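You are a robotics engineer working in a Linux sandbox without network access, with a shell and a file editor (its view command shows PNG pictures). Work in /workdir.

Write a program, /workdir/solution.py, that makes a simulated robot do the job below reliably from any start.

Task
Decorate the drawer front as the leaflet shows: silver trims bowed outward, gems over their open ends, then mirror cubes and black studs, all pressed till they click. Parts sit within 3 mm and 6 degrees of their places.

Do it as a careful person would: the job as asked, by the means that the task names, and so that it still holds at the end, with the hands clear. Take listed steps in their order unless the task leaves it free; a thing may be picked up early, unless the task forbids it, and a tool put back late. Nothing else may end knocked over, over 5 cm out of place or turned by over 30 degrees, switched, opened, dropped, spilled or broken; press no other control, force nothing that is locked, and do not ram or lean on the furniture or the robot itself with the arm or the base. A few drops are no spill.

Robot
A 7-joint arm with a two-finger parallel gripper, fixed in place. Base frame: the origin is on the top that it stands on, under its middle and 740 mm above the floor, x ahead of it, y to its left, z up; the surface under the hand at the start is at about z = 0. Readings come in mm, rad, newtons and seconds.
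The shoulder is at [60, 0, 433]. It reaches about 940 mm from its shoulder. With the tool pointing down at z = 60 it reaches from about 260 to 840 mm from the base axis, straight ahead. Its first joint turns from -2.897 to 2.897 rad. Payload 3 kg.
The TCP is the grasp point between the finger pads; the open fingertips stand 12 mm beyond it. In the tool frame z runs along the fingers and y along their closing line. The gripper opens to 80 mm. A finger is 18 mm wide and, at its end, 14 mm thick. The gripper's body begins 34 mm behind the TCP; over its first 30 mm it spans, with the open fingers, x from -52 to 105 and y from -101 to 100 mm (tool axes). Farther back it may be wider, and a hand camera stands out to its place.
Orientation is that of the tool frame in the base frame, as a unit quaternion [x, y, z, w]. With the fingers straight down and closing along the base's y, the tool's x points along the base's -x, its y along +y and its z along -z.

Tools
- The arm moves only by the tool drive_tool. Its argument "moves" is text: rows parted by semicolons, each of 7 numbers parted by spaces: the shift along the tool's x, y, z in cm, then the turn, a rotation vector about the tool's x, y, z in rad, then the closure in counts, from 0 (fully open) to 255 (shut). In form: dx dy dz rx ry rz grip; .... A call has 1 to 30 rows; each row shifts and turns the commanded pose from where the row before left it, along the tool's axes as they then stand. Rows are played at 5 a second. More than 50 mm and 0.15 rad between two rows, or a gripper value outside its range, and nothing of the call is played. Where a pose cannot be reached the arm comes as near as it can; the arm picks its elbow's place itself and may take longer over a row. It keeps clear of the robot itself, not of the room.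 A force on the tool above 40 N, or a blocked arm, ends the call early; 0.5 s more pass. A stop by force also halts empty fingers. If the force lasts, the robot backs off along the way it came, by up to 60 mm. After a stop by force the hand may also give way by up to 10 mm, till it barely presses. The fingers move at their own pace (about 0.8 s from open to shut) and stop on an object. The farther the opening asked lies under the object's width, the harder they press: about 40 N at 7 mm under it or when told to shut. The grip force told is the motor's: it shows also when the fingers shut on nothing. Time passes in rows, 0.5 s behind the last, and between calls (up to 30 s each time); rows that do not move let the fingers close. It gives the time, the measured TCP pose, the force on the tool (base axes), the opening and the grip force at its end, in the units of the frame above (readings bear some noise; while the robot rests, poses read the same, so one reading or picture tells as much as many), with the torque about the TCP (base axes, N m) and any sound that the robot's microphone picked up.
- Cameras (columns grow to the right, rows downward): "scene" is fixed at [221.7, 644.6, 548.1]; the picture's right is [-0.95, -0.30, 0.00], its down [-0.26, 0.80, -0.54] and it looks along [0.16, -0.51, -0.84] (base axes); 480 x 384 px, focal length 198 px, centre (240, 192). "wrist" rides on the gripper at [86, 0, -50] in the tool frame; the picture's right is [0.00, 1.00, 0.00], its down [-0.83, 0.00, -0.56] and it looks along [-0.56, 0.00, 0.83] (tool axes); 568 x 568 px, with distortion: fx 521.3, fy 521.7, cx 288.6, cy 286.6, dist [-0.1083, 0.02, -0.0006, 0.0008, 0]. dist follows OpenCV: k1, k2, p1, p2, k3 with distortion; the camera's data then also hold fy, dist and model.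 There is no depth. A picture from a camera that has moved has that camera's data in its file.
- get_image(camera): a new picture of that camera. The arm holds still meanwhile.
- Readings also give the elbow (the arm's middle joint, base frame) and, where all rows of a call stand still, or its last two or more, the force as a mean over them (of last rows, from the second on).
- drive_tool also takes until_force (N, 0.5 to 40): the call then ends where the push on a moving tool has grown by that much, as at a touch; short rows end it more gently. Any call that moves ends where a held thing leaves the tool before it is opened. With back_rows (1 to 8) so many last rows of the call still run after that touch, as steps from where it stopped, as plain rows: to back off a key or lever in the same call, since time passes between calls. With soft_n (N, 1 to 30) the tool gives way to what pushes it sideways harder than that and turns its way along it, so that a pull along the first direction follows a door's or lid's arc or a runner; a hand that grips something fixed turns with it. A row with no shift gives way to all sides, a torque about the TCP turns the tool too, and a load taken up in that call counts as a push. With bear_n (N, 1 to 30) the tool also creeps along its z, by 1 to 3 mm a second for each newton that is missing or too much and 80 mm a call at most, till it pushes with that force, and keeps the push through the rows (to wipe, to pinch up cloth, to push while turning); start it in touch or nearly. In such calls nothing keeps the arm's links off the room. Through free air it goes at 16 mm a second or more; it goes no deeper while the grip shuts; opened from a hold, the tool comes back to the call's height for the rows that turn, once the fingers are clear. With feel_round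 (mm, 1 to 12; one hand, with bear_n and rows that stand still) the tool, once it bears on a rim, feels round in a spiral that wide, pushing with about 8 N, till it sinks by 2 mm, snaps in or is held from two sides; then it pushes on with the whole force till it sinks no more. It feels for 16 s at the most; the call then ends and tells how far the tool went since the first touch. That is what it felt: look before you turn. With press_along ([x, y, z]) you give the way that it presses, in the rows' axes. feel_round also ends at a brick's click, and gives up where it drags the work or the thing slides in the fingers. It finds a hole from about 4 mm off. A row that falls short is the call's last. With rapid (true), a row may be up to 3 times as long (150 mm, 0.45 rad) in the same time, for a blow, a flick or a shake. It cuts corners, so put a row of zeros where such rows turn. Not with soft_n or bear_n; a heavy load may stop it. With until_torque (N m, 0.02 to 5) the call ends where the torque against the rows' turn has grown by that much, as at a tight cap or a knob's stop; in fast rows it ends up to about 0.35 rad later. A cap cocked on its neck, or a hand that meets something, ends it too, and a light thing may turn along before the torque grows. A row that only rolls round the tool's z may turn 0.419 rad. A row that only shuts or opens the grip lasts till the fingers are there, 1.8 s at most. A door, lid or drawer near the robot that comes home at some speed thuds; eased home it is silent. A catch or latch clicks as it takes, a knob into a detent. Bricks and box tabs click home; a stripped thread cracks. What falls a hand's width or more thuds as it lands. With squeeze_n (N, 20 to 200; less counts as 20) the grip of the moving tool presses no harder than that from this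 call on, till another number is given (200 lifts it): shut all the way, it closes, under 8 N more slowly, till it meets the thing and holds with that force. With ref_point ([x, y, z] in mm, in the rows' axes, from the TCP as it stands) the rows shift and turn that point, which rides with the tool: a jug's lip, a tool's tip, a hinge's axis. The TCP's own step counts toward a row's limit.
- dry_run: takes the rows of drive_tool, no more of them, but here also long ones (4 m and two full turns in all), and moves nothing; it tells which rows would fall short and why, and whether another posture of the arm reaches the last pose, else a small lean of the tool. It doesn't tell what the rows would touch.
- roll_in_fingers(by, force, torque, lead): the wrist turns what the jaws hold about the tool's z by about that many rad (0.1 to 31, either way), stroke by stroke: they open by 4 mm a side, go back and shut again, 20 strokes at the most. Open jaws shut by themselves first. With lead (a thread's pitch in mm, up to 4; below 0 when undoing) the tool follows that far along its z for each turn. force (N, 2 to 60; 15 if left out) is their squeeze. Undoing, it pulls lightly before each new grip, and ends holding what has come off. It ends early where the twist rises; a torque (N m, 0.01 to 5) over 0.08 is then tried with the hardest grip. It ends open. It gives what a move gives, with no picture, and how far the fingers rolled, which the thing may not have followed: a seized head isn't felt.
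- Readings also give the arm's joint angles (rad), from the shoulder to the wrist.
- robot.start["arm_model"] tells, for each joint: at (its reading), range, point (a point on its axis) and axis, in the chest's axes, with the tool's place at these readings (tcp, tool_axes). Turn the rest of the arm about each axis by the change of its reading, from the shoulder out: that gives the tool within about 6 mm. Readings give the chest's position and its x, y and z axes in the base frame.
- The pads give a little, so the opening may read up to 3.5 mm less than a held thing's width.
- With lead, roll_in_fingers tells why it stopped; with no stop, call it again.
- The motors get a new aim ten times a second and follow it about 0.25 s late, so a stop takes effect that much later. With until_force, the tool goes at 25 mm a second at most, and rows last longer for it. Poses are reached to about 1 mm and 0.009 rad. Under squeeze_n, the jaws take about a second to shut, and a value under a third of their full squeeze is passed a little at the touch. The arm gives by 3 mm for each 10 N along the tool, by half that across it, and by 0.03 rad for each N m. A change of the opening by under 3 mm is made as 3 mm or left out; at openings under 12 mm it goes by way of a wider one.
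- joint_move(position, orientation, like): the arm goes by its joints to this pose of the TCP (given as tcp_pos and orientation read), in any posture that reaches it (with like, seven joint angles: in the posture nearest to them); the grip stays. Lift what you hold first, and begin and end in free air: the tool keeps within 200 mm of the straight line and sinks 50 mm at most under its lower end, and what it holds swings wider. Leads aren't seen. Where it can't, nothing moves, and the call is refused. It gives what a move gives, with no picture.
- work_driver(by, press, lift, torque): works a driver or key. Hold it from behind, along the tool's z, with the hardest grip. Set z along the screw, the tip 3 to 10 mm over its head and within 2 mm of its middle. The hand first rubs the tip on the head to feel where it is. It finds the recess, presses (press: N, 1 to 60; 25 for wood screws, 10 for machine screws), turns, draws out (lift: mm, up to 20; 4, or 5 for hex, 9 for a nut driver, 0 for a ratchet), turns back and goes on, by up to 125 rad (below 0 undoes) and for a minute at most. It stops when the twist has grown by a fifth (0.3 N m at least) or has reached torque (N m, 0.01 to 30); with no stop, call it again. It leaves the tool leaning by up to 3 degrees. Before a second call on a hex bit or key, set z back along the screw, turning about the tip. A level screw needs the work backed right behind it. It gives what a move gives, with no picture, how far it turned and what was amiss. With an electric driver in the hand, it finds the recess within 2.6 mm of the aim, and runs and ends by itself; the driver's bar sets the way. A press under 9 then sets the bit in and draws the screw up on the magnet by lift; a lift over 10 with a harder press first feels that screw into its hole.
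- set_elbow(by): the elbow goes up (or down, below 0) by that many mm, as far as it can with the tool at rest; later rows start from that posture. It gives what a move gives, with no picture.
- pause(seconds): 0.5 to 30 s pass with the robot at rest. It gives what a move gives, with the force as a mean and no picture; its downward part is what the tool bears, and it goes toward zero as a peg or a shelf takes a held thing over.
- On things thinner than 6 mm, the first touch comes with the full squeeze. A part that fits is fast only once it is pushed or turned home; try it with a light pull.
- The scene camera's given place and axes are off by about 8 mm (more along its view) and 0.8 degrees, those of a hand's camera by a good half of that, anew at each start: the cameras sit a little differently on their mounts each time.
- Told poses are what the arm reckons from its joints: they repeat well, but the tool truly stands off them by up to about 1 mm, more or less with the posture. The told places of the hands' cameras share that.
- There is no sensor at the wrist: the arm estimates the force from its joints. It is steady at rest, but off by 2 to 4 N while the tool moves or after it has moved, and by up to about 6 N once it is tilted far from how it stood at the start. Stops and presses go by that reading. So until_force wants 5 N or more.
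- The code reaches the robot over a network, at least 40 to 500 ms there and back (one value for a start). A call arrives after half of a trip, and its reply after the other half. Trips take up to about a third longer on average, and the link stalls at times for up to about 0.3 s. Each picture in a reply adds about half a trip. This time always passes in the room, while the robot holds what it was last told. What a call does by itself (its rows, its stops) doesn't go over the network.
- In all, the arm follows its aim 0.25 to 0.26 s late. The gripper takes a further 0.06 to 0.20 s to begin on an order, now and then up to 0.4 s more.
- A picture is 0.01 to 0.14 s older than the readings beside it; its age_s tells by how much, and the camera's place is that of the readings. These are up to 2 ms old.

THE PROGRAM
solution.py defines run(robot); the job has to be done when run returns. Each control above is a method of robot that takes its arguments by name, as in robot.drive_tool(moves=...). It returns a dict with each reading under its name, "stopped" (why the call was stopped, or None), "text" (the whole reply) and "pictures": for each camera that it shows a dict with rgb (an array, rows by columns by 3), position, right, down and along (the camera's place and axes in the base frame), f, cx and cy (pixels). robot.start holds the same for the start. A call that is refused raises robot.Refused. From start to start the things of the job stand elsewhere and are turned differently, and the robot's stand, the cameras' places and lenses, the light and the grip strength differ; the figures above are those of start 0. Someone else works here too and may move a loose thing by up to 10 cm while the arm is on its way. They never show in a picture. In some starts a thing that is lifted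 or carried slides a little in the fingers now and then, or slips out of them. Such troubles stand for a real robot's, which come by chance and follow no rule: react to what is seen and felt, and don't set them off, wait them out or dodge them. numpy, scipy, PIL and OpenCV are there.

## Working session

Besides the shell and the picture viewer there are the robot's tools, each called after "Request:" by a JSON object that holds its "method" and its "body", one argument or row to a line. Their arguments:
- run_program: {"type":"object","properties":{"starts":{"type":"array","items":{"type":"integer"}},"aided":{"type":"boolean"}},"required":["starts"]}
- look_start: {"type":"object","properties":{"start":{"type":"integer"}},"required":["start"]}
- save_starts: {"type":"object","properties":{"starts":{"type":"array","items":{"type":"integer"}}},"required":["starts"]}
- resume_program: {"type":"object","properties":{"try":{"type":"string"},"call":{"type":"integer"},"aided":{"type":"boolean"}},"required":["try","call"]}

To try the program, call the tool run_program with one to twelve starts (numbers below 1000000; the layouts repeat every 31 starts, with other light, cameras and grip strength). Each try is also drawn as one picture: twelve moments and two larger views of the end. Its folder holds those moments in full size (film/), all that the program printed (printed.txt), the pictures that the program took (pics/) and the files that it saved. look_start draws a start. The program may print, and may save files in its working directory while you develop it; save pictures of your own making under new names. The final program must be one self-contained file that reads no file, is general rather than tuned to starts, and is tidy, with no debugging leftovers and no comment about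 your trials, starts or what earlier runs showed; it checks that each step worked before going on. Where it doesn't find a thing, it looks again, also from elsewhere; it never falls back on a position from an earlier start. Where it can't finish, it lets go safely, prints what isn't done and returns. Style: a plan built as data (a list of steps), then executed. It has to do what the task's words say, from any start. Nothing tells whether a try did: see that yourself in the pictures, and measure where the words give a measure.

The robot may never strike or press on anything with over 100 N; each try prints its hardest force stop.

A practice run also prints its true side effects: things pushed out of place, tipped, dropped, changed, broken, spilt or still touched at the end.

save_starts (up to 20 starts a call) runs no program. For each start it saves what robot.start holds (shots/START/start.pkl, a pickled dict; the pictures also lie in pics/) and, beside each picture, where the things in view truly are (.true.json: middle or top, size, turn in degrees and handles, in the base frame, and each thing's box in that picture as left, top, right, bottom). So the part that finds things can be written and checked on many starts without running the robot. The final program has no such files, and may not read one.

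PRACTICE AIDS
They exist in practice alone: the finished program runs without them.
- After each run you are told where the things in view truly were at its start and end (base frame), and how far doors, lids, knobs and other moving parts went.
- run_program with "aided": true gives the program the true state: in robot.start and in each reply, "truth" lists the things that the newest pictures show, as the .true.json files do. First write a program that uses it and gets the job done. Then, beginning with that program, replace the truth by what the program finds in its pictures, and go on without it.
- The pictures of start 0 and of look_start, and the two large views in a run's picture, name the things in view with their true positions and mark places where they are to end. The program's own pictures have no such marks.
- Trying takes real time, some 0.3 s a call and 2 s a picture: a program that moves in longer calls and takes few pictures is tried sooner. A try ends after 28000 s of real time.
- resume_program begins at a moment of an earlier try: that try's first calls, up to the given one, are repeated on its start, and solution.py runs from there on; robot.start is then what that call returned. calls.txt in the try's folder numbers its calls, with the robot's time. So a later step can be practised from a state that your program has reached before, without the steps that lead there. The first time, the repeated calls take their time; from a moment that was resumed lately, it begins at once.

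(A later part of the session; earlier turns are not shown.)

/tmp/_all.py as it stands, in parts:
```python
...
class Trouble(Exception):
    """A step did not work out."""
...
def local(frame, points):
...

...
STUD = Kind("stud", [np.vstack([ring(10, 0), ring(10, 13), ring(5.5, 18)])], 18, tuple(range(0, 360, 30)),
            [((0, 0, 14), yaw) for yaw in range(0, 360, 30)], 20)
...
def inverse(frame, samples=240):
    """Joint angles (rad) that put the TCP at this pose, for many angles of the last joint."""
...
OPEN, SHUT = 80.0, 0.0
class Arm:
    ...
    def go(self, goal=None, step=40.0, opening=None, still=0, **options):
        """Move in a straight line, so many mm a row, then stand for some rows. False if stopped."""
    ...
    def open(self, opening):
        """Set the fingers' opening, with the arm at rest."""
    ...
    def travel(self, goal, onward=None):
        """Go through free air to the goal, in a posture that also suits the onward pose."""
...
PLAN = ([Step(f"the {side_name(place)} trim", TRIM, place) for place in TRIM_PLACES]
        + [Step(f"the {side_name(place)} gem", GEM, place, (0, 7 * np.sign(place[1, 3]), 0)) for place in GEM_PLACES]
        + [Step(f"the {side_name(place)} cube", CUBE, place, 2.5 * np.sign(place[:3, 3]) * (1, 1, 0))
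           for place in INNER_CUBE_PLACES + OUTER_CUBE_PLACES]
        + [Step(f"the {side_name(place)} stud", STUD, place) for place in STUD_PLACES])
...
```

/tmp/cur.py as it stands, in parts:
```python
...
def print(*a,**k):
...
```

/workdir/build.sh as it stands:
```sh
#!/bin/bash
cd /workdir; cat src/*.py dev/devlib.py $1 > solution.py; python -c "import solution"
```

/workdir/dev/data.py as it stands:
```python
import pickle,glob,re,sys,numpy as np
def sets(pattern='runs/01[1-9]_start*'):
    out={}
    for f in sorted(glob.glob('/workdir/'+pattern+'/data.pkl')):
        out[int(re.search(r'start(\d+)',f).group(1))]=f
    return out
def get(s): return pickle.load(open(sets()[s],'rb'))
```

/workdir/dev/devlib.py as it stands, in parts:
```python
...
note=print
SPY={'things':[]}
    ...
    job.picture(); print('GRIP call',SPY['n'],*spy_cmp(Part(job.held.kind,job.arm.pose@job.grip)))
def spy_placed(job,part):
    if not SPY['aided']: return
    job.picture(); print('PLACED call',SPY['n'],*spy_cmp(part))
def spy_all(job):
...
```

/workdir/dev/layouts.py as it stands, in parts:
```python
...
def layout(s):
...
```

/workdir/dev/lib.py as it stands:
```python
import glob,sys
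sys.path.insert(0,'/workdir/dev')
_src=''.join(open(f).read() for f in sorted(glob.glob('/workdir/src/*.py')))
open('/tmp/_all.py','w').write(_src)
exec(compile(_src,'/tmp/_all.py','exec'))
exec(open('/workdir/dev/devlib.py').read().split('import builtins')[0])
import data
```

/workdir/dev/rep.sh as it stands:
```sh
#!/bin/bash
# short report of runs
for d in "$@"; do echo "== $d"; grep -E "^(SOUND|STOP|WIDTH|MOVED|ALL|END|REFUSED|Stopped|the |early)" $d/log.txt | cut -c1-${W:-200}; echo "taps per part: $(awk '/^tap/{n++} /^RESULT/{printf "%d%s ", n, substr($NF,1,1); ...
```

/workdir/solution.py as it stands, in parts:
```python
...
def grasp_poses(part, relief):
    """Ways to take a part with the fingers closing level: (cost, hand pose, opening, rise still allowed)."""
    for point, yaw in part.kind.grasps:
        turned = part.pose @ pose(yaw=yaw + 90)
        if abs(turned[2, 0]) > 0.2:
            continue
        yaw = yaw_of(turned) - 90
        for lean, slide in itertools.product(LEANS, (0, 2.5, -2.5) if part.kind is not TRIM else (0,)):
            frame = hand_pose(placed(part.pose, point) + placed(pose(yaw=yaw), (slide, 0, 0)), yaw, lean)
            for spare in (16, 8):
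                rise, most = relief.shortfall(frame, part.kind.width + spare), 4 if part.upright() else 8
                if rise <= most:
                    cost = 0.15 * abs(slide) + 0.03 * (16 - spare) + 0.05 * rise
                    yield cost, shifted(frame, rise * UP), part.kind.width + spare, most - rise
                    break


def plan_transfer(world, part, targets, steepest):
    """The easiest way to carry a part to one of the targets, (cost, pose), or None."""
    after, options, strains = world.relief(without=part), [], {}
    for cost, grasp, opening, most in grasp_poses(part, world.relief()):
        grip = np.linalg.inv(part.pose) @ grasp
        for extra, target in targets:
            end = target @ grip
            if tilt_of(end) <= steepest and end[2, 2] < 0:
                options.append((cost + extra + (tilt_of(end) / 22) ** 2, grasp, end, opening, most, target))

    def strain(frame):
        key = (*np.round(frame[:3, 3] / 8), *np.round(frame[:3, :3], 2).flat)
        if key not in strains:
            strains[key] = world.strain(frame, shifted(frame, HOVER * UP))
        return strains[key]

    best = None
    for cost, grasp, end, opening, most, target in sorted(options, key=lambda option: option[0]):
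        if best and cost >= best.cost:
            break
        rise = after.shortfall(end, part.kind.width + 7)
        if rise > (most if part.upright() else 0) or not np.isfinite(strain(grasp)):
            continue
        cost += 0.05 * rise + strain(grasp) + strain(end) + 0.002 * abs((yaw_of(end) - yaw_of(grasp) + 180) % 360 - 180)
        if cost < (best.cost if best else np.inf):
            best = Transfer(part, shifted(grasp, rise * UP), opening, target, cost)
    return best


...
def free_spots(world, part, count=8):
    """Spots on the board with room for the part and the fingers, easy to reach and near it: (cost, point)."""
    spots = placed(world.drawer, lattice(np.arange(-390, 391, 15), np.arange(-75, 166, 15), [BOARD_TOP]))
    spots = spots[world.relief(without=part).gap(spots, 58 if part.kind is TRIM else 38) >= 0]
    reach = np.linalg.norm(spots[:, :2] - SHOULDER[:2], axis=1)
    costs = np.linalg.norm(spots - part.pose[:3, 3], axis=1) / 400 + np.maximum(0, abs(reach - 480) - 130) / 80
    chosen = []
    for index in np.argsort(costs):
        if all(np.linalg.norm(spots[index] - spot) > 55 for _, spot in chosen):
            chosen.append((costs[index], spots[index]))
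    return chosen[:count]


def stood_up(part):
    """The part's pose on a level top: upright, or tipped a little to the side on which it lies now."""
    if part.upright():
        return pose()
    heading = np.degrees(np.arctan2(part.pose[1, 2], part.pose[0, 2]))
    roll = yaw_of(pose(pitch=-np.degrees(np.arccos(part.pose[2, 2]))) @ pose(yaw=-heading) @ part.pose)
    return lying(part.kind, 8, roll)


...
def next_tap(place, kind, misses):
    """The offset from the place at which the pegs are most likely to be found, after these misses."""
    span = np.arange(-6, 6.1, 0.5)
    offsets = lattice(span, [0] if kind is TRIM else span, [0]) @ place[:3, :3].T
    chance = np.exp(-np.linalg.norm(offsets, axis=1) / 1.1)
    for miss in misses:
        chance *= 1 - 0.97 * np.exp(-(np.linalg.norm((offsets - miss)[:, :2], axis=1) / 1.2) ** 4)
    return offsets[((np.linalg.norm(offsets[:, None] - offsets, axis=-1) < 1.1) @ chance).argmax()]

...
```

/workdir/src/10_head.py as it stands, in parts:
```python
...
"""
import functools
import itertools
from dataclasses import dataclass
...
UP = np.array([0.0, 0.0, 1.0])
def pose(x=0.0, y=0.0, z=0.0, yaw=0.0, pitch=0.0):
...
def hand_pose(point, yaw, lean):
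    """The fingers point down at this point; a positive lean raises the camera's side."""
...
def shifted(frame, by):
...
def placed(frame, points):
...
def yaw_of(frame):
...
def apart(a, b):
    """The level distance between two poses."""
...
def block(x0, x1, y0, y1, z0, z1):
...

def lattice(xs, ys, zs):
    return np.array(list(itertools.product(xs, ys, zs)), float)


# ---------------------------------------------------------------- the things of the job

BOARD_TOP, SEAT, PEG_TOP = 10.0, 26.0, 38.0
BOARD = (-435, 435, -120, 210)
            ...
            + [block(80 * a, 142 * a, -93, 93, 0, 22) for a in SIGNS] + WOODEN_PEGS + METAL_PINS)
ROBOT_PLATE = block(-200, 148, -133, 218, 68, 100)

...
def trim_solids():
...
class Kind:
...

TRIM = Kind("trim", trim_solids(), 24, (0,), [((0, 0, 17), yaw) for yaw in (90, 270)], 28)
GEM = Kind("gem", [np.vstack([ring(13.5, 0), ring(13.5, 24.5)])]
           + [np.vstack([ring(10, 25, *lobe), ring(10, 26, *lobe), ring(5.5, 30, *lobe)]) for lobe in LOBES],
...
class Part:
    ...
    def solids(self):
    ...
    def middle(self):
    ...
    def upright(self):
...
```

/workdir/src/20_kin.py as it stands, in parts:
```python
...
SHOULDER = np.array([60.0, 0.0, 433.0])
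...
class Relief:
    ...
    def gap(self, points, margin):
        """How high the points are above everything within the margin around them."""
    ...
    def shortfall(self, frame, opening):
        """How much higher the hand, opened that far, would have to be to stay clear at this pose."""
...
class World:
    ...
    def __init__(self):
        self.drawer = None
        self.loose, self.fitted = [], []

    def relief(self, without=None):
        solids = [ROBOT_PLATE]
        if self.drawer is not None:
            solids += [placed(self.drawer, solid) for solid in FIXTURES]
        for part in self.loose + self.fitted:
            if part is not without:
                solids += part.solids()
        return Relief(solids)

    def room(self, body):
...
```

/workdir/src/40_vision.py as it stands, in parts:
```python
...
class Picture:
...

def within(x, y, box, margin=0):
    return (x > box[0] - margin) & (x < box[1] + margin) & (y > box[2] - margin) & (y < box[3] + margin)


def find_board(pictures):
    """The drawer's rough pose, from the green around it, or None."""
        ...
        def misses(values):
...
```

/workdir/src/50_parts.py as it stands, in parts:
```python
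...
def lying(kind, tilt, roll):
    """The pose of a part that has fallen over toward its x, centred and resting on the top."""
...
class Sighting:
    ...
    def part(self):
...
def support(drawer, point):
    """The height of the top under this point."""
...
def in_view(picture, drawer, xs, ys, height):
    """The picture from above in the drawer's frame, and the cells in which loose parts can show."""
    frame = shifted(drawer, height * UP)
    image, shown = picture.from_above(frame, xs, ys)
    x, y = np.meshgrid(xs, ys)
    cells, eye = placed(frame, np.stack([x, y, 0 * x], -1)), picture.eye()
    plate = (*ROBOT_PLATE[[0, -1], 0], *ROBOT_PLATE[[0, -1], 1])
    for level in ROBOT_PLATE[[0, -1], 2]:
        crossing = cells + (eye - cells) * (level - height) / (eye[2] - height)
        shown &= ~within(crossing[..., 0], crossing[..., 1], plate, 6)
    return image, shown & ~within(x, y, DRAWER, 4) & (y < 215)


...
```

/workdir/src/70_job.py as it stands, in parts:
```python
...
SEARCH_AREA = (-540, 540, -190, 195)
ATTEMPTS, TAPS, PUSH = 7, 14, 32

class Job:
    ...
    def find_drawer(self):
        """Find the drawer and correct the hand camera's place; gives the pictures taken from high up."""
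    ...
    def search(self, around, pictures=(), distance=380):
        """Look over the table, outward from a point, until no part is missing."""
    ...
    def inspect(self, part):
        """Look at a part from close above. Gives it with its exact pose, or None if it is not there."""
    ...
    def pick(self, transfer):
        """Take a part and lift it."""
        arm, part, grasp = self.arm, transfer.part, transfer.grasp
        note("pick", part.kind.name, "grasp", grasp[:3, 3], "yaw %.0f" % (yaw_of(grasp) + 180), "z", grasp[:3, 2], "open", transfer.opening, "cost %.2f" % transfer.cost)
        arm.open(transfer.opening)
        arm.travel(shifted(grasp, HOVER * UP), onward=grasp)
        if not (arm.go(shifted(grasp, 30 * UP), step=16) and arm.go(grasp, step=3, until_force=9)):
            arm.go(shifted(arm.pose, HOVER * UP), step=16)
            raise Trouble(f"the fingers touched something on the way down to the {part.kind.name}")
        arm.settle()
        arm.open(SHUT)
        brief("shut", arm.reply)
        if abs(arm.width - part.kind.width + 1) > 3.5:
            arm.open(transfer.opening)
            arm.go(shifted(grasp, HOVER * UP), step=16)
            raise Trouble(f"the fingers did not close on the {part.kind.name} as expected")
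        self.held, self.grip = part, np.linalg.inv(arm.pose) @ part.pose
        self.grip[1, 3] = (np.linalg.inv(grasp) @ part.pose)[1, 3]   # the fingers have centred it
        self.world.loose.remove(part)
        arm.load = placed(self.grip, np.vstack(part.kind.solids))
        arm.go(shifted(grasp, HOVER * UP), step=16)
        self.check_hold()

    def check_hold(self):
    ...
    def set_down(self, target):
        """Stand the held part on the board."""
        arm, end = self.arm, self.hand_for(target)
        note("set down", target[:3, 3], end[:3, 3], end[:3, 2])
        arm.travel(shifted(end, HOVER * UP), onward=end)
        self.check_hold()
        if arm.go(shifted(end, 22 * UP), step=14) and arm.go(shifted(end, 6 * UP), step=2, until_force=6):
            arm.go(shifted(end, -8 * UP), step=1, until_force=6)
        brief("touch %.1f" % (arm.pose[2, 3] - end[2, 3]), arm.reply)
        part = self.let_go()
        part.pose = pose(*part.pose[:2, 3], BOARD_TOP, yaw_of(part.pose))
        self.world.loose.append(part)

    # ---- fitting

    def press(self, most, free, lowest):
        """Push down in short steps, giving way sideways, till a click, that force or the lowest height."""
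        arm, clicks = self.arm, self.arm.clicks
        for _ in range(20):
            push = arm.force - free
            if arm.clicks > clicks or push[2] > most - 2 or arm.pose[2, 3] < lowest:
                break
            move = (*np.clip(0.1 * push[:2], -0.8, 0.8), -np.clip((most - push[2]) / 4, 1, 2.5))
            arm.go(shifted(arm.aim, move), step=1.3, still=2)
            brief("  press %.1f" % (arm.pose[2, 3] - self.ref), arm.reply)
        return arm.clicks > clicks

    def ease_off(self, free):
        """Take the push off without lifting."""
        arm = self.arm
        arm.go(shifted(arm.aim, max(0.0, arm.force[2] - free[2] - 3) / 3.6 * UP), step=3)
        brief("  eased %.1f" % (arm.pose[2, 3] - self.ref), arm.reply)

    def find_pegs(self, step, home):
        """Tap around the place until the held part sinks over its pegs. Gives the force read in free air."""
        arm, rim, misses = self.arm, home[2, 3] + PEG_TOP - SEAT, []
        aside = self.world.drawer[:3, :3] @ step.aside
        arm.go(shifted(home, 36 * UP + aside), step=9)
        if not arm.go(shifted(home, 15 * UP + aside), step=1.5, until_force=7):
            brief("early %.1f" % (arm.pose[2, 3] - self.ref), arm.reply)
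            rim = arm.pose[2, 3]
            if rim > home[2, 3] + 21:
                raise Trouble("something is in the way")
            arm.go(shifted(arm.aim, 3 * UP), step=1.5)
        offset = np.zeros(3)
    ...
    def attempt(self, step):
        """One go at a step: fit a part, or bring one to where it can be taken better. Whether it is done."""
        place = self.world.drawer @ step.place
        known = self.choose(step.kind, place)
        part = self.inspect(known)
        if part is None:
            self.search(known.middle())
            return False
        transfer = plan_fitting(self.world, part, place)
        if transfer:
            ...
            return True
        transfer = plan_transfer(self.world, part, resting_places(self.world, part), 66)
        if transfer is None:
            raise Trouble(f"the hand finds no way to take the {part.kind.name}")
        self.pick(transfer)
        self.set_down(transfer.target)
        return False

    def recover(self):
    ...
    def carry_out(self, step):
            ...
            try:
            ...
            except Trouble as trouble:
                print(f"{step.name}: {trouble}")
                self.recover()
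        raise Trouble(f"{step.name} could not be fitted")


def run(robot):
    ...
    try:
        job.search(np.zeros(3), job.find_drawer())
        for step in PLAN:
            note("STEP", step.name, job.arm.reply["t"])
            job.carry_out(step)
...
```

View /workdir/dev/a.png

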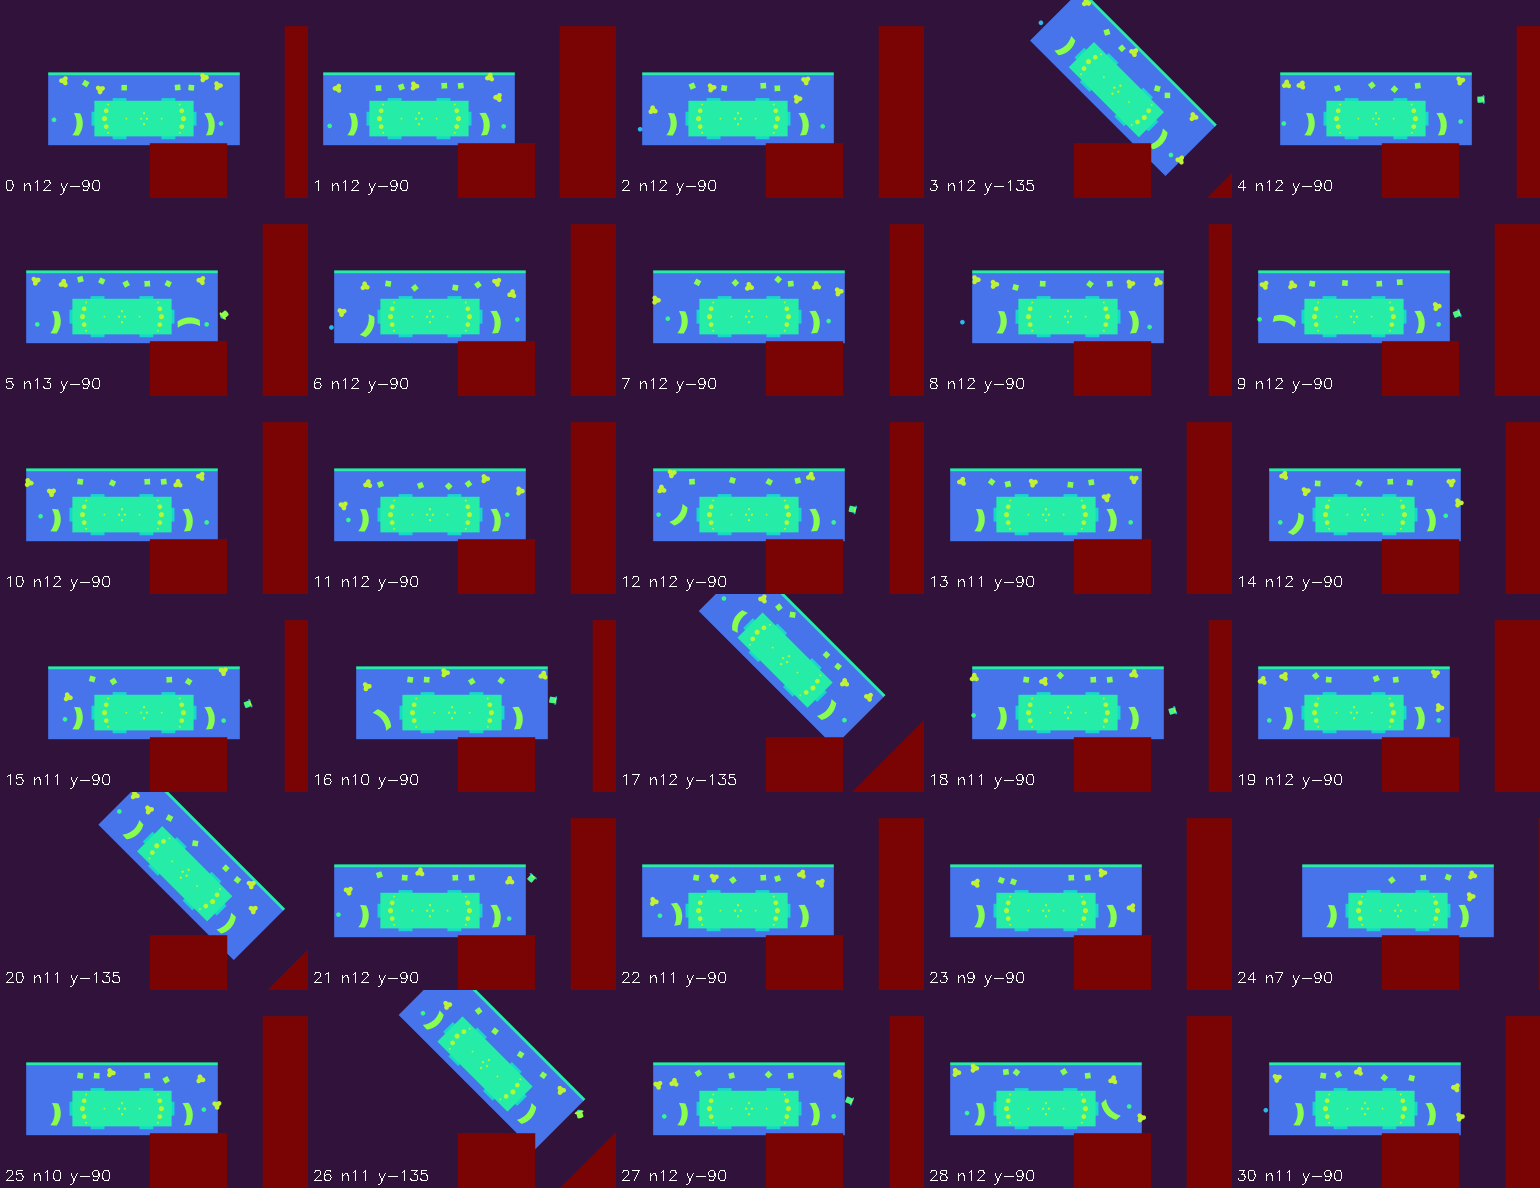

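```bash
cd /workdir && python - <<'E'
p='src/10_head.py'; s=open(p).read()
s=s.replace('''TRIM = Kind("trim", trim_solids(), 24, (0,), [((0, 0, 17), yaw) for yaw in (90, 270)], 28)''',
'''TRIM = Kind("trim", trim_solids(), 24, (0,),
            [(placed(pose(-90, yaw=arc), (90, 0, 17)), arc + yaw) for arc in (0, 10, -10, 19, -19) for yaw in (90, 270)], 28)''')
s=s.replace('''def lattice(xs, ys, zs):
    return np.array(list(itertools.product(xs, ys, zs)), float)
''','''def lattice(xs, ys, zs):
    return np.array(list(itertools.product(xs, ys, zs)), float)


def within(x, y, box, margin=0):
    return (x > box[0] - margin) & (x < box[1] + margin) & (y > box[2] - margin) & (y < box[3] + margin)
''')
s=s.replace("ROBOT_PLATE = block(-200, 148, -133, 218, 68, 100)","PLATE = (-200, 148, -133, 218)   # the robot stands on it, above the table\nROBOT_PLATE = block(*PLATE, 68, 100)")
open(p,'w').write(s)

p='src/40_vision.py'; s=open(p).read()
s=s.replace('''def within(x, y, box, margin=0):
    return (x > box[0] - margin) & (x < box[1] + margin) & (y > box[2] - margin) & (y < box[3] + margin)


''','')
open(p,'w').write(s)

p='src/50_parts.py'; s=open(p).read()
s=s.replace('''    plate = (*ROBOT_PLATE[[0, -1], 0], *ROBOT_PLATE[[0, -1], 1])
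''','').replace("crossing[..., 1], plate, 6)","crossing[..., 1], PLATE, 4)")
open(p,'w').write(s)

p='src/20_kin.py'; s=open(p).read()
s=s.replace('''        self.loose, self.fitted = [], []

    def relief(self, without=None):
''','''        self.loose, self.fitted = [], []
        self.failed_grasps = []

    def changed(self, part, *instead):
        """The same world with a loose part taken away, or replaced."""
        world = copy.copy(self)
        world.loose = [other for other in self.loose if other is not part] + list(instead)
        return world

    def relief(self):
''').replace('''        for part in self.loose + self.fitted:
            if part is not without:
                solids += part.solids()
''','''        for part in self.loose + self.fitted:
            solids += part.solids()
''')
open(p,'w').write(s)
p='src/10_head.py'; s=open(p).read()
s=s.replace("import functools\n","import copy\nimport functools\n"); open(p,'w').write(s)
E
cat > src/60_plan.py <<'E'


# ---------------------------------------------------------------- choosing grasps

LEANS = (0, 10, -10, 20, -20, 30, -26, 40, 50, 60)
HOVER = 62.0


@dataclass(eq=False)
class Transfer:
    part: Part
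    grasp: np.ndarray    # the hand's pose when it takes the part
    opening: float       # of the fingers as they come down
    target: np.ndarray   # the part's pose at the end
    cost: float


def tilt_of(frame):
    return np.degrees(np.arccos(np.clip(abs(frame[2, 2]), 0, 1)))


def grasp_poses(world, part):
    """Ways to take a part with the fingers closing level: (cost, hand pose, opening, rise still allowed)."""
    relief = world.relief()
    for point, yaw in part.kind.grasps:
        turned = part.pose @ pose(yaw=yaw + 90)
        if abs(turned[2, 0]) > 0.2:
            continue
        yaw = yaw_of(turned) - 90
        for lean, slide in itertools.product(LEANS, (0, 2.5, -2.5) if part.kind is not TRIM else (0,)):
            frame = hand_pose(placed(part.pose, point) + placed(pose(yaw=yaw), (slide, 0, 0)), yaw, lean)
            failures = sum(apart(frame, other) < 8 and frame[:3, 0] @ other[:3, 0] > 0.97 for other in world.failed_grasps)
            for spare in (16, 8):
                rise, most = relief.shortfall(frame, part.kind.width + spare), 4 if part.upright() else 8
                if rise <= most:
                    cost = 0.06 * np.hypot(*point[:2]) + 0.15 * abs(slide) + 0.03 * (16 - spare) + 0.05 * rise + 2 * failures
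                    yield cost, shifted(frame, rise * UP), part.kind.width + spare, most - rise
                    break


def plan_transfer(world, part, targets, steepest):
    """The easiest way to carry a part to one of the targets, (cost, pose), or None."""
    after, options, strains = world.changed(part).relief(), [], {}
    for cost, grasp, opening, most in grasp_poses(world, part):
        grip = np.linalg.inv(part.pose) @ grasp
        for extra, target in targets:
            end = target @ grip
            if tilt_of(end) <= steepest and end[2, 2] < 0:
                options.append((cost + extra + (tilt_of(end) / 22) ** 2, grasp, end, opening, most, target))

    def strain(frame):
        key = (*np.round(frame[:3, 3] / 8), *np.round(frame[:3, :3], 2).flat)
        if key not in strains:
            strains[key] = world.strain(frame, shifted(frame, HOVER * UP))
        return strains[key]

    best = None
    for cost, grasp, end, opening, most, target in sorted(options, key=lambda option: option[0]):
        if best and cost >= best.cost:
            break
        if not np.isfinite(strain(grasp)):
            continue
        rise = after.shortfall(end, part.kind.width + 7)
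        if rise > (most if part.upright() else 0):
            continue
        cost += 0.05 * rise + strain(grasp) + strain(end) + 0.002 * abs((yaw_of(end) - yaw_of(grasp) + 180) % 360 - 180)
        if cost < (best.cost if best else np.inf):
            best = Transfer(part, shifted(grasp, rise * UP), opening, target, cost)
    return best


def plan_fitting(world, part, place):
    if not part.upright():
        return None
    return plan_transfer(world, part, [(0, place @ pose(yaw=turn)) for turn in part.kind.turns], 42)


def free_spots(world, part, count=8):
    """Spots on the board with room for the part and the fingers, easy to reach and near it: (cost, point)."""
    spots = placed(world.drawer, lattice(np.arange(-390, 391, 15), np.arange(-75, 166, 15), [BOARD_TOP]))
    spots = spots[world.relief().gap(spots, 58 if part.kind is TRIM else 38) > -1]
    spots = spots[~within(spots[:, 0], spots[:, 1], PLATE, 115)]
    reach = np.linalg.norm(spots[:, :2] - SHOULDER[:2], axis=1)
    costs = np.linalg.norm(spots - part.pose[:3, 3], axis=1) / 400 + np.maximum(0, abs(reach - 480) - 130) / 80
    chosen = []
    for index in np.argsort(costs):
        if all(np.linalg.norm(spots[index] - spot) > 55 for _, spot in chosen):
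            chosen.append((costs[index], spots[index]))
    return chosen[:count]


def stood_up(part):
    """The part's pose on a level top: upright, or tipped a little to the side on which it lies now."""
    if part.upright():
        return pose()
    heading = np.degrees(np.arctan2(part.pose[1, 2], part.pose[0, 2]))
    roll = yaw_of(pose(pitch=-np.degrees(np.arccos(part.pose[2, 2]))) @ pose(yaw=-heading) @ part.pose)
    return lying(part.kind, 8, roll)


def resting_places(world, part):
    rest = stood_up(part)
    return [(cost, pose(*spot, yaw) @ rest) for cost, spot in free_spots(world, part) for yaw in range(0, 360, 30)]


def plan_moving(world, part):
    """A way to stand a part on a free spot of the board, or None."""
    return plan_transfer(world, part, resting_places(world, part), 66)


def can_take(world, part):
    return any(np.isfinite(world.strain(grasp, shifted(grasp, HOVER * UP))) for _, grasp, _, _ in grasp_poses(world, part))


def blockers(world, part):
    """The loose parts without which the hand could take this one."""
    near = [other for other in world.loose if other is not part and apart(other.pose, part.pose) < 130]
    return [other for other in near if can_take(world.changed(other), part)]


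def plan_push(world, part):
    """The hand's poses before and after a push with shut fingers that brings the part into the open, or None."""
    relief, others, points = world.relief(), world.changed(part).relief(), np.vstack(part.solids())
    floor, options = support(world.drawer, part.middle()), []
    for heading, length in itertools.product(range(0, 360, 15), (40, 65)):
        way = pose(yaw=heading)[:3, 0]
        moved = Part(part.kind, shifted(part.pose, length * way))
        if (others.gap(points + np.linspace(10, length, 8)[:, None, None] * way, 2).min() < -2
                or support(world.drawer, moved.middle() + 20 * way) != floor):
            continue
        for turn, lean in itertools.product((0, 90, 180, 270), LEANS[:5]):
            hands = [hand_pose((*(part.middle() - back * way)[:2], floor + 17), heading + turn, lean) for back in range(18, 80, 3)]
            start = next((shifted(hand, -4 * way) for hand in hands if relief.shortfall(hand, SHUT) == 0), None)
            if start is not None:
                path = [shifted(start, along * way) for along in np.linspace(0, length + 6, 5)]
                if relief.shortfall(start, SHUT) == 0 and all(others.shortfall(hand, SHUT) == 0 for hand in path):
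                    cost = apart(start, part.pose) / 10 + length / 50 + abs(lean) / 20 + (turn % 180) / 200
                    options.append((cost, start, path[-1], moved))
    for _, start, end, moved in sorted(options, key=lambda option: option[0])[:60]:
        if np.isfinite(world.strain(start, shifted(start, HOVER * UP), end)) and can_take(world.changed(part, moved), moved):
            return start, end
    return None


def way_out(points):
    """The shortest level shift that brings these points out from under the robot's plate."""
    x, y, _ = points[within(points[:, 0], points[:, 1], PLATE, 10)].T
    if not len(x):
        return np.zeros(3)
    shifts = np.array([(PLATE[1] + 10 - x.min(), 0, 0), (0, PLATE[2] - 10 - y.max(), 0), (0, PLATE[3] + 10 - y.min(), 0)])
    return min(shifts, key=np.linalg.norm)


def next_tap(place, kind, misses):
    """The offset from the place at which the pegs are most likely to be found, after these misses."""
    span = np.arange(-6, 6.1, 0.5)
    offsets = lattice(span, [0] if kind is TRIM else span, [0]) @ place[:3, :3].T
    chance = np.exp(-np.linalg.norm(offsets, axis=1) / 1.1)
    for miss in misses:
        chance *= 1 - 0.97 * np.exp(-(np.linalg.norm((offsets - miss)[:, :2], axis=1) / 1.2) ** 4)
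    return offsets[((np.linalg.norm(offsets[:, None] - offsets, axis=-1) < 1.1) @ chance).argmax()]
E
cat > dev/t6.py <<'E'
exec(open('/workdir/dev/lib.py').read()); exec(open('/workdir/dev/layouts.py').read())
for s in map(int,sys.argv[1:]):
    w=layout(s)
    if w.drawer is None: continue
    out=[]; t0=time.time()
    for step in PLAN:
        place=w.drawer@step.place
        for k in range(4):
            parts=sorted((p for p in w.loose if p.kind is step.kind),key=lambda p:apart(p.pose,place))
            if not parts: out.append('-'); w.fitted.append(Part(step.kind,place)); break
            tr=next((t for t in (plan_fitting(w,p,place) for p in parts) if t),None)
            if tr:
                w.loose.remove(tr.part); w.fitted.append(Part(step.kind,tr.target)); e=tr.target@np.linalg.inv(tr.part.pose)@tr.grasp
                out.append('%s%.1f/%.0f'%(step.kind.name[0],tr.cost,tilt_of(e))); break
            p=parts[0]; tr=plan_moving(w,p)
            if not tr:
                for b in blockers(w,p):
                    tr=plan_moving(w,b)
                    if tr: out.append('[block]'); break
            if tr:
                e=tr.target@np.linalg.inv(tr.part.pose)@tr.grasp
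                out.append('[move %.1f %.0f>%.0f]'%(tr.cost,tilt_of(tr.grasp),tilt_of(e))); w.loose.remove(tr.part); w.loose.append(Part(tr.part.kind,pose(*tr.target[:2,3],10,yaw_of(tr.target)))); continue
            pu=plan_push(w,p)
            if pu:
                d=pu[1][:3,3]-pu[0][:3,3]; out.append('[push %s %s]'%(pu[0][:3,3].round(),d.round())); p.pose=shifted(p.pose,d*.87); continue
            out.append('FAIL'+str(p.pose[:3,3].round())); w.loose.remove(p); w.fitted.append(Part(step.kind,place)); break
    print(s,'%.0fs'%(time.time()-t0),' '.join(out),flush=True)
E
(python dev/t6.py $(seq 0 15) > /tmp/a.txt 2>&1 & python dev/t6.py $(seq 16 30) > /tmp/b.txt 2>&1; wait); cat /tmp/a.txt /tmp/b.txt
```

```text
0 4s t3.9/20 t0.4/0 g2.0/0 g3.3/10 g0.4/0 g0.6/0 c1.1/10 c0.8/10 c0.5/10 c1.1/10 s2.6/20 s0.0/0
1 3s t2.4/20 t0.4/0 g1.1/10 g1.9/10 g2.7/26 g0.5/0 c0.2/0 c0.4/0 c0.0/0 c0.0/0 s2.4/10 s1.6/20
2 3s t3.0/30 t0.4/0 g1.4/10 g2.5/10 g0.6/0 g0.7/0 c0.2/0 c0.4/0 c0.0/0 c0.0/0 s2.5/10 FAIL[212. 790.   0.]
3 3s t2.9/20 t0.4/0 g1.1/10 g3.6/30 g0.7/0 g0.6/0 c0.7/10 c0.6/10 c0.5/0 c0.8/0 s2.2/20 s0.0/0
4 5s t3.3/26 t0.4/0 g1.5/20 g3.3/10 g0.7/0 [move 2.8 50>26] g0.6/0 c1.1/0 c0.9/10 c0.5/10 c1.0/10 s2.3/20 s0.0/0
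5 5s t1.3/10 [push [209.  43.  27.] [46.  0.  0.]] t2.3/10 g0.9/10 g2.8/20 g1.8/20 [move 9.7 10>53] g0.5/0 c0.2/0 c0.5/0 c0.0/0 c0.1/0 s2.5/10 s0.1/0
6 4s t3.0/26 t0.3/0 g0.9/10 g2.7/20 g0.5/0 g0.8/10 c0.3/0 c0.4/0 c0.0/0 c0.1/0 s2.1/10 s1.4/20
7 4s t3.2/26 t0.4/0 g1.4/10 g3.2/10 g0.7/0 g0.6/10 c0.6/10 c0.9/0 c0.1/0 c0.4/0 s2.4/20 s0.0/0
8 4s t3.3/26 t0.4/0 g1.4/10 g3.2/10 g0.4/0 g0.6/0 c1.1/10 c0.8/10 c0.5/10 c1.0/10 s2.7/20 s0.1/0
9 3s t3.0/26 t0.2/0 g1.8/20 g2.5/20 g1.8/20 [move 3.0 50>26] g0.6/0 c0.2/0 c0.4/0 c0.0/0 c0.0/0 s2.5/10 s0.6/10
10 3s t3.0/26 t0.4/0 g1.1/10 g3.4/0 g0.4/0 g5.6/40 c0.2/0 c0.4/0 c0.0/0 c0.0/0 s2.5/10 s0.0/0
11 4s t3.0/26 t0.4/0 g1.2/0 g2.4/20 g0.5/0 g0.8/10 c0.2/0 c0.3/0 c0.1/0 c0.0/0 s1.9/10 s0.0/0
12 3s t3.2/26 t0.3/0 g1.5/0 g4.1/0 g0.6/0 [move 2.9 50>26] g0.6/0 c0.5/10 c0.4/0 c0.1/0 c0.4/0 s2.5/20 s0.0/0
13 2s t3.0/30 t0.4/0 g1.3/20 g2.6/20 g1.5/10 g0.4/0 c0.2/0 c0.3/0 c0.0/0 c0.1/0 s2.5/10 -
14 3s t3.2/26 t0.3/0 g1.1/10 g3.4/30 g0.4/0 g0.8/0 c0.5/10 c0.4/0 c0.2/0 c0.4/0 s2.2/20 s0.0/0
15 4s t3.3/26 t0.4/0 g1.9/0 g3.2/10 [move 2.9 50>26] g0.6/0 - c1.1/10 c0.8/10 c0.6/10 c1.0/10 s2.7/20 s0.0/0
16 3s t3.3/26 t0.3/0 g2.0/0 g3.8/10 g0.4/0 [move 2.8 50>26] g0.6/0 c1.1/10 c0.8/10 c0.5/10 c1.1/10 - -
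17 3s t1.9/20 t0.0/0 g0.4/0 g1.5/0 g0.5/0 g5.0/40 c0.2/0 c0.8/0 c0.0/0 c0.0/0 s1.6/10 s2.0/20
18 4s t3.3/26 t0.4/0 g1.8/0 g3.5/10 g0.8/0 [move 2.9 50>26] g0.6/0 c1.8/0 c0.8/10 c0.5/10 c1.0/10 s1.2/10 -
19 3s t3.0/26 t0.4/0 g2.1/20 g2.5/20 g0.8/0 g3.5/30 c0.2/0 c0.4/0 c0.3/0 c0.0/0 s2.5/10 s0.1/0
20 3s t2.8/20 t0.4/0 g1.4/0 g2.8/20 g0.4/0 g0.8/10 c0.4/10 c0.4/0 c0.0/0 c0.2/0 s0.7/0 -
21 4s t3.0/26 t0.4/0 g1.1/10 g2.8/10 g0.8/10 [push [ 371. -117.   17.] [46.  0.  0.]] [move 8.1 20>56] g0.6/0 c0.2/0 c0.4/0 c0.0/0 c0.1/0 s2.6/10 s0.4/10
22 3s t3.0/26 t2.1/0 g1.2/0 g2.4/20 g0.4/0 g0.6/0 c0.2/0 c0.4/0 c0.0/0 c0.0/0 s0.4/10 -
23 2s t3.0/26 t0.4/0 g1.4/0 g3.5/20 g0.4/0 - c0.2/0 c0.4/0 c0.0/0 c0.0/0 - -
24 3s t3.1/30 t0.4/0 g1.6/10 g3.7/10 - - c2.2/10 c2.1/10 c1.2/10 - - -
25 3s t3.0/26 t0.4/0 g1.0/10 g3.2/20 g0.7/0 - c0.2/0 c0.4/0 c0.1/0 c0.0/0 s2.1/10 -
26 2s t2.5/26 t0.4/0 g0.6/10 g2.0/10 g5.4/40 [move 2.1 40>23] g0.5/0 c0.2/0 c0.3/0 c0.0/0 c0.0/0 s0.3/0 -
27 3s t3.2/26 t0.4/0 g1.2/10 g3.0/10 g0.8/10 [move 2.9 50>26] g0.6/0 c0.5/10 c0.4/0 c0.1/0 c0.6/0 s2.5/20 s0.0/0
28 3s t4.4/10 t0.4/0 g1.0/10 g3.9/30 g0.8/10 g3.5/30 c0.4/0 c0.6/0 c0.0/0 c0.0/0 s1.8/10 s0.0/0
30 2s t3.2/26 t0.4/0 g1.5/10 g3.9/30 g0.8/0 g0.9/0 c0.4/10 c0.4/0 c0.1/0 c0.4/10 s1.1/10 -
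```

```bash
cd /workdir && grep -A3 "inspect stud" runs/021_start2/log.txt | cut -c1-170 | tail -4; cat > dev/t7.py <<'E'
exec(open('/workdir/dev/lib.py').read()); exec(open('/workdir/dev/layouts.py').read())
w=layout(2); p=[p for p in w.loose if p.kind is STUD and p.pose[1,3]>700][0]
print(w.drawer[:3,3],p.pose[:3,3],local(w.drawer,p.pose[:3,3]))
for c,g,o,m in grasp_poses(w,p):
    print('%.2f'%c,g[:3,3],'%.0f'%yaw_of(g),g[:3,2],o,len(inverse(g)),'%.1f'%w.strain(g,shifted(g,HOVER*UP)))
E
python dev/t7.py | head -30
```

```text
inspect stud 3 0.84 [212.11 788.97   0.  ] -90.1
pick stud grasp [212.11 788.97  15.85] yaw 270 z [ 0.    0.34 -0.94] open 36 cost 1.29
shut #377 t 647.6 [211.9, 788.0, 16.1] F [0.9, 0.8, 0.5] T [-0.02, 0.09, 0.19] w 19.0 35.2 []
GRIP call 383 d [-0.52  1.3  -0.1 ] dyaw -0.0 tilt 0
[260. 345.   0.] [212. 790.   0.] [-445.  -48.    0.]
```

```bash
cd /workdir && python - <<'E'
p='src/60_plan.py'; s=open(p).read()
s=s.replace("(0, 2.5, -2.5) if part.kind is not TRIM else (0,)","(0, 2.5, -2.5, 5, -5) if part.kind is not TRIM else (0,)")
open(p,'w').write(s)
p='src/70_job.py'; s=open(p).read()
s=s.replace("ATTEMPTS, TAPS, PUSH = 7, 14, 32","ATTEMPTS, TAPS, PUSH = 10, 14, 32")
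s=s.replace('''            arm.go(shifted(arm.pose, HOVER * UP), step=16)
            raise Trouble(f"the fingers touched''','''            self.world.failed_grasps.append(grasp)
            arm.go(shifted(arm.pose, HOVER * UP), step=16)
            raise Trouble(f"the fingers touched''')
s=s.replace('''            arm.open(transfer.opening)
            arm.go(shifted(grasp, HOVER * UP), step=16)
            raise''','''            self.world.failed_grasps.append(grasp)
            arm.open(transfer.opening)
            arm.go(shifted(grasp, HOVER * UP), step=16)
            raise''')
s=s.replace('''        arm.go(shifted(grasp, HOVER * UP), step=16)
        self.check_hold()
''','''        out = way_out(np.vstack(part.solids()))
        if out.any():
            arm.go(shifted(grasp, 18 * UP + out), step=8)
        arm.go(shifted(grasp, HOVER * UP + out), step=16)
        self.check_hold()
''')
s=s.replace('''        self.world.loose.append(part)

    # ---- fitting
''','''        self.world.loose.append(part)

    def push(self, part, start, end):
        """Slide a part along the table with the shut fingers."""
        arm = self.arm
        note("push", part.kind.name, start[:3, 3], end[:3, 3])
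        arm.open(SHUT)
        arm.travel(shifted(start, HOVER * UP), onward=start)
        if arm.go(shifted(start, 30 * UP), step=16) and arm.go(start, step=3, until_force=9):
            arm.go(end, step=3, until_force=12)
            part.pose = shifted(part.pose, 0.85 * (arm.pose - start)[:3, 3])
            arm.go(shifted(arm.pose, 0.1 * (start - end)[:3, 3]), step=3)
        arm.go(shifted(arm.aim, HOVER * UP), step=12)

    def free(self, part):
        """Make a part easier to take: stand it elsewhere, take a neighbour out of the way, or push it."""
        transfer = plan_moving(self.world, part)
        for other in [] if transfer else blockers(self.world, part):
            other = self.inspect(other) if plan_moving(self.world, other) else None
            transfer = other and plan_moving(self.world, other)
            if transfer:
                break
        if transfer:
            self.pick(transfer)
            self.set_down(transfer.target)
            return
        push = plan_push(self.world, part)
        if push is None:
            raise Trouble(f"the hand finds no way to take the {part.kind.name}")
        self.push(part, *push)

    # ---- fitting
''')
s=s.replace('''        transfer = plan_transfer(self.world, part, resting_places(self.world, part), 66)
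        if transfer is None:
            raise Trouble(f"the hand finds no way to take the {part.kind.name}")
        self.pick(transfer)
        self.set_down(transfer.target)
        return False
''','''        self.free(part)
        return False
''')
s=s.replace('''-np.clip((most - push[2]) / 4, 1, 2.5))
            arm.go(shifted(arm.aim, move), step=1.3, still=2)''','''-np.clip((most - push[2]) / 5, 0.8, 2))
            arm.go(shifted(arm.aim, move), step=0.7, still=2)''')
s=s.replace('''                print(f"{step.name}: {trouble}")
''','''                print(f"{step.name}: {trouble}")
                spy_dump(self)
''')
s=s.replace('''        job.search(np.zeros(3), job.find_drawer())
''','''        job.search(np.zeros(3), job.find_drawer())
        spy_dump(job)
''')
open(p,'w').write(s)

p='dev/devlib.py'; s=open(p).read()
s=s.replace('''def spy_placed(job,part):
    if not SPY['aided']: return
''','''def spy_dump(job):
    w=job.world
    pickle.dump(dict(D=w.drawer,mount=job.mount,white=job.white,q=job.arm.joints,loose=[(p.kind.name,p.pose) for p in w.loose],fitted=[(p.kind.name,p.pose) for p in w.fitted],truth=SPY.get('now')),open('world_%03d.pkl'%SPY['n'],'wb'))
def spy_placed(job,part):
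    return
''')
open(p,'w').write(s)
E
./build.sh && echo built
```

```text
built
```

Request:
{"method": "run_program", "body": {
  "starts": [0,4,5],
  "aided": true
}}

```text
start 0: the program ran to its end; ended at 611 s after 337 calls; force stops 0; side effects: none; picture: runs/023_start0/film.png
truly, at the start (base frame, mm): bowed trim middle [234.0, 545.0, 22.0], turned -94.0 degrees; bowed trim middle [236.0, -55.0, 22.0], turned -86.0 degrees; gem plug middle [390.0, 444.0, 25.0], turned -95.0 degrees; gem plug middle [430.0, 607.0, 25.0], turned -61.0 degrees; gem plug middle [449.0, -26.0, 25.0], turned 123.0 degrees; gem plug middle [410.0, -94.0, 25.0], turned 3.0 degrees; mirror cube middle [420.0, 510.0, 22.0], turned -121.0 degrees; mirror cube middle [401.0, 335.0, 22.0], turned 90.0 degrees; mirror cube middle [402.0, 92.0, 22.0], turned 95.0 degrees; mirror cube middle [401.0, 30.0, 22.0], turned 85.0 degrees; black gem stud middle [255.0, 654.0, 19.0], turned 57.0 degrees; drawer front middle [260.0, 245.0, 24.0], turned -90.0 degrees; green project board middle [305.0, 245.0, 13.0], turned -90.0 degrees
truly, at the end (base frame, mm): bowed trim middle [261.0, 417.0, 38.0], turned 89.0 degrees; gem plug middle [321.0, 408.0, 41.0], turned -91.0 degrees; gem plug middle [193.0, 408.0, 41.0], turned -91.0 degrees; gem plug middle [197.0, 79.0, 41.0], turned 30.0 degrees; mirror cube middle [235.0, 245.0, 38.0], turned -90.0 degrees; mirror cube middle [260.0, 232.0, 38.0], turned 180.0 degrees; mirror cube middle [260.0, 258.0, 38.0], turned 180.0 degrees; mirror cube middle [285.0, 245.0, 38.0], turned 90.0 degrees; black gem stud middle [260.0, 325.0, 35.0], turned 57.0 degrees; drawer front middle [260.0, 245.0, 24.0], turned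 -90.0 degrees; green project board middle [305.0, 245.0, 13.0], turned -90.0 degrees; leaflet middle [577.0, 245.0, 133.0], turned -90.0 degrees

start 4: the program ran to its end; ended at 757 s after 362 calls; force stops 0; side effects: none; picture: runs/023_start4/film.png
truly, at the start (base frame, mm): bowed trim middle [234.0, 545.0, 22.0], turned -94.0 degrees; bowed trim middle [236.0, -55.0, 22.0], turned -86.0 degrees; gem plug middle [415.0, 583.0, 25.0], turned 66.0 degrees; gem plug middle [414.0, 649.0, 25.0], turned -33.0 degrees; gem plug middle [347.0, -233.0, 13.0], turned -7.0 degrees; gem plug middle [430.0, -138.0, 25.0], turned -106.0 degrees; mirror cube middle [398.0, 420.0, 22.0], turned 110.0 degrees; mirror cube middle [412.0, 264.0, 22.0], turned 128.0 degrees; mirror cube middle [394.0, 161.0, 22.0], turned -42.0 degrees; mirror cube middle [410.0, 55.0, 22.0], turned -83.0 degrees; black gem stud middle [238.0, 664.0, 19.0], turned -72.0 degrees; leaflet middle [577.0, 245.0, 133.0], turned -90.0 degrees; green project board middle [305.0, 245.0, 13.0], turned -90.0 degrees; drawer front middle [260.0, 245.0, 24.0], turned -90.0 degrees
truly, at the end (base frame, mm): bowed trim middle [259.0, 417.0, 38.0], turned 91.0 degrees; bowed trim middle [259.0, 72.0, 38.0], turned -89.0 degrees; gem plug middle [197.0, 80.0, 41.0], turned 30.0 degrees; gem plug middle [321.0, 408.0, 41.0], turned -90.0 degrees; gem plug middle [192.0, 409.0, 41.0], turned -100.0 degrees; mirror cube middle [285.0, 245.0, 38.0], turned 90.0 degrees; mirror cube middle [259.0, 258.0, 38.0], turned 90.0 degrees; mirror cube middle [259.0, 232.0, 38.0], turned 0.0 degrees; mirror cube middle [234.0, 245.0, 38.0], turned -90.0 degrees; black gem stud middle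 [259.0, 325.0, 35.0], turned -69.0 degrees; black gem stud middle [259.0, 165.0, 35.0], turned 156.0 degrees; drawer front middle [259.0, 245.0, 24.0], turned -90.0 degrees; green project board middle [305.0, 245.0, 13.0], turned -90.0 degrees; leaflet middle [577.0, 245.0, 133.0], turned -90.0 degrees

start 5: the program ran to its end; ended at 728 s after 413 calls; force stops 0; side effects: none; picture: runs/023_start5/film.png
truly, at the start (base frame, mm): bowed trim middle [234.0, 645.0, 22.0], turned -94.0 degrees; bowed trim middle [235.0, 42.0, 22.0], turned 4.0 degrees; gem plug middle [413.0, 611.0, 25.0], turned 81.0 degrees; gem plug middle [425.0, 739.0, 25.0], turned 139.0 degrees; gem plug middle [422.0, -17.0, 25.0], turned -66.0 degrees; gem plug middle [268.0, -119.0, 18.0], turned -150.0 degrees; mirror cube middle [430.0, 534.0, 22.0], turned -165.0 degrees; mirror cube middle [422.0, 437.0, 22.0], turned 154.0 degrees; mirror cube middle [410.0, 230.0, 22.0], turned -88.0 degrees; mirror cube middle [410.0, 135.0, 22.0], turned -26.0 degrees; black gem stud middle [225.0, -40.0, 19.0], turned -90.0 degrees; drawer front middle [260.0, 345.0, 24.0], turned -90.0 degrees; green project board middle [305.0, 345.0, 13.0], turned -90.0 degrees; leaflet middle [580.0, 335.0, 133.0], turned -90.0 degrees
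truly, at the end (base frame, mm): bowed trim middle [259.0, 172.0, 38.0], turned -90.0 degrees; bowed trim middle [259.0, 517.0, 38.0], turned 91.0 degrees; gem plug middle [193.0, 182.0, 41.0], turned -90.0 degrees; gem plug middle [321.0, 508.0, 41.0], turned -90.0 degrees; gem plug middle [321.0, 182.0, 41.0], turned -90.0 degrees; gem plug middle [197.0, 510.0, 41.0], turned 150.0 degrees; mirror cube middle [285.0, 345.0, 38.0], turned 180.0 degrees; mirror cube middle [260.0, 358.0, 38.0], turned 90.0 degrees; mirror cube middle [260.0, 332.0, 38.0], turned -90.0 degrees; mirror cube middle [234.0, 345.0, 38.0], turned 0.0 degrees; black gem stud middle [260.0, 425.0, 35.0], turned -95.0 degrees; drawer front middle [260.0, 345.0, 24.0], turned -90.0 degrees; green project board middle [305.0, 345.0, 13.0], turned -90.0 degrees; leaflet middle [580.0, 335.0, 133.0], turned -90.0 degrees
```

```bash
cd /workdir && dev/rep.sh runs/023_*; grep -hE "^GRIP" runs/023_start4/log.txt | cut -c1-100;  grep -vE "^JM" runs/023_start4/log.txt | awk '/STEP the near left gem/,/STEP the right cube/' | cut -c1-170
```

```text
== runs/023_start0
END 610.9 calls 337 fitted 12
taps per part: 1s 1s 1c 1c 1c 1c 1c 1c 1c 1c 2c 1c 
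== runs/023_start4
the far right gem: the fingers did not close on the gem as expected
END 756.5 calls 362 fitted 12
taps per part: 1s 1s 1c 1c 1c 1c 1c 1c 1c 1c 1c 1c 
== runs/023_start5
END 727.6 calls 413 fitted 12
taps per part: 1s 1s 3c 2c 1c 1c 1c 1c 1c 1c 1c 1c 
GRIP call 30 d [ 0.57 -0.52 -0.4 ] dyaw 0.7 tilt 1
GRIP call 64 d [-0.61  1.13 -0.  ] dyaw 0.2 tilt 0
GRIP call 123 d [ 1.25  0.16 -0.1 ] dyaw -0.1 tilt 0
GRIP call 147 d [ 0.27  0.03 -0.29] dyaw -0.3 tilt 0
GRIP call 170 d [ 0.29  0.66 -0.3 ] dyaw -0.1 tilt 0
GRIP call 210 d [ 0.73  0.43 -0.19] dyaw -9.1 tilt 0
GRIP call 233 d [ 0.79  0.   -0.3 ] dyaw -0.1 tilt 0
GRIP call 253 d [ 0.44 -0.06 -0.2 ] dyaw -0.4 tilt 0
GRIP call 276 d [ 0.26  0.27 -0.3 ] dyaw -0.1 tilt 0
GRIP call 301 d [ 0.51  0.17 -0.6 ] dyaw 0.0 tilt 0
GRIP call 326 d [0.56 0.41 0.8 ] dyaw -0.0 tilt 2
GRIP call 351 d [0.58 0.08 0.7 ] dyaw 0.0 tilt 0
STEP the near left gem 389.9
inspect gem 4 0.54 [ 347.9  -218.49   13.43] -85.9
pick gem grasp [ 349.75 -244.4    16.11] yaw 274 z [-0.05  0.76 -0.64] open 56 cost 2.79
shut #192 t 413.2 [349.7, -244.6, 16.1] F [0.0, 4.2, -2.1] T [-0.13, 0.1, 0.49] w 38.8 36.9 []
set down [ 381.36 -144.99   11.88] [ 377.62 -145.03   37.92] [-0.44  0.   -0.9 ]
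touch 0.9 #197 t 428.4 [378.1, -145.3, 38.8] F [2.5, 4.3, -1.1] T [-0.47, 0.4, 0.64] w 38.8 36.9 ['stopped in row 8']
inspect gem 1 0.82 [ 380.45 -145.73   10.  ] -31.8
pick gem grasp [ 383.24 -150.93   35.5 ] yaw 298 z [ 0. -0. -1.] open 56 cost 0.62
shut #207 t 450.4 [383.7, -150.7, 35.4] F [1.2, 2.3, 1.1] T [-0.43, 0.06, 0.31] w 38.4 36.5 []
GRIP call 210 d [ 0.73  0.43 -0.19] dyaw -9.1 tilt 0
tap [0. 0. 0.] [ 0.81 -0.1   3.8 ] #214 t 468.0 [201.5, 407.6, 55.2] F [5.4, 1.8, -1.6] T [-0.22, 0.54, 0.34] w 37.9 34.2 ['stopped in row 1']
  press 2.1 #215 t 469.9 [201.6, 407.6, 53.5] F [3.9, 2.3, -0.8] T [-0.4, 0.53, 0.42] w 37.9 34.4 []
  press 0.8 #216 t 471.8 [201.6, 407.7, 52.2] F [2.4, 1.9, 1.4] T [-0.22, 0.26, 0.4] w 37.9 35.0 []
  press 0.6 #217 t 473.7 [201.7, 407.8, 52.0] F [1.9, -0.5, 7.1] T [-0.21, 0.3, 0.41] w 38.1 35.2 []
  press -0.2 #218 t 475.6 [201.7, 407.5, 51.2] F [2.0, -5.3, 11.2] T [-0.21, 0.18, 0.32] w 38.1 35.4 ['heard: snap']
  eased -0.2 #219 t 476.6 [201.7, 407.5, 51.2] F [3.6, -1.8, 5.5] T [-0.19, 0.15, 0.37] w 38.1 35.6 []
RESULT the near left gem clicked
STEP the right cube 480.6
```

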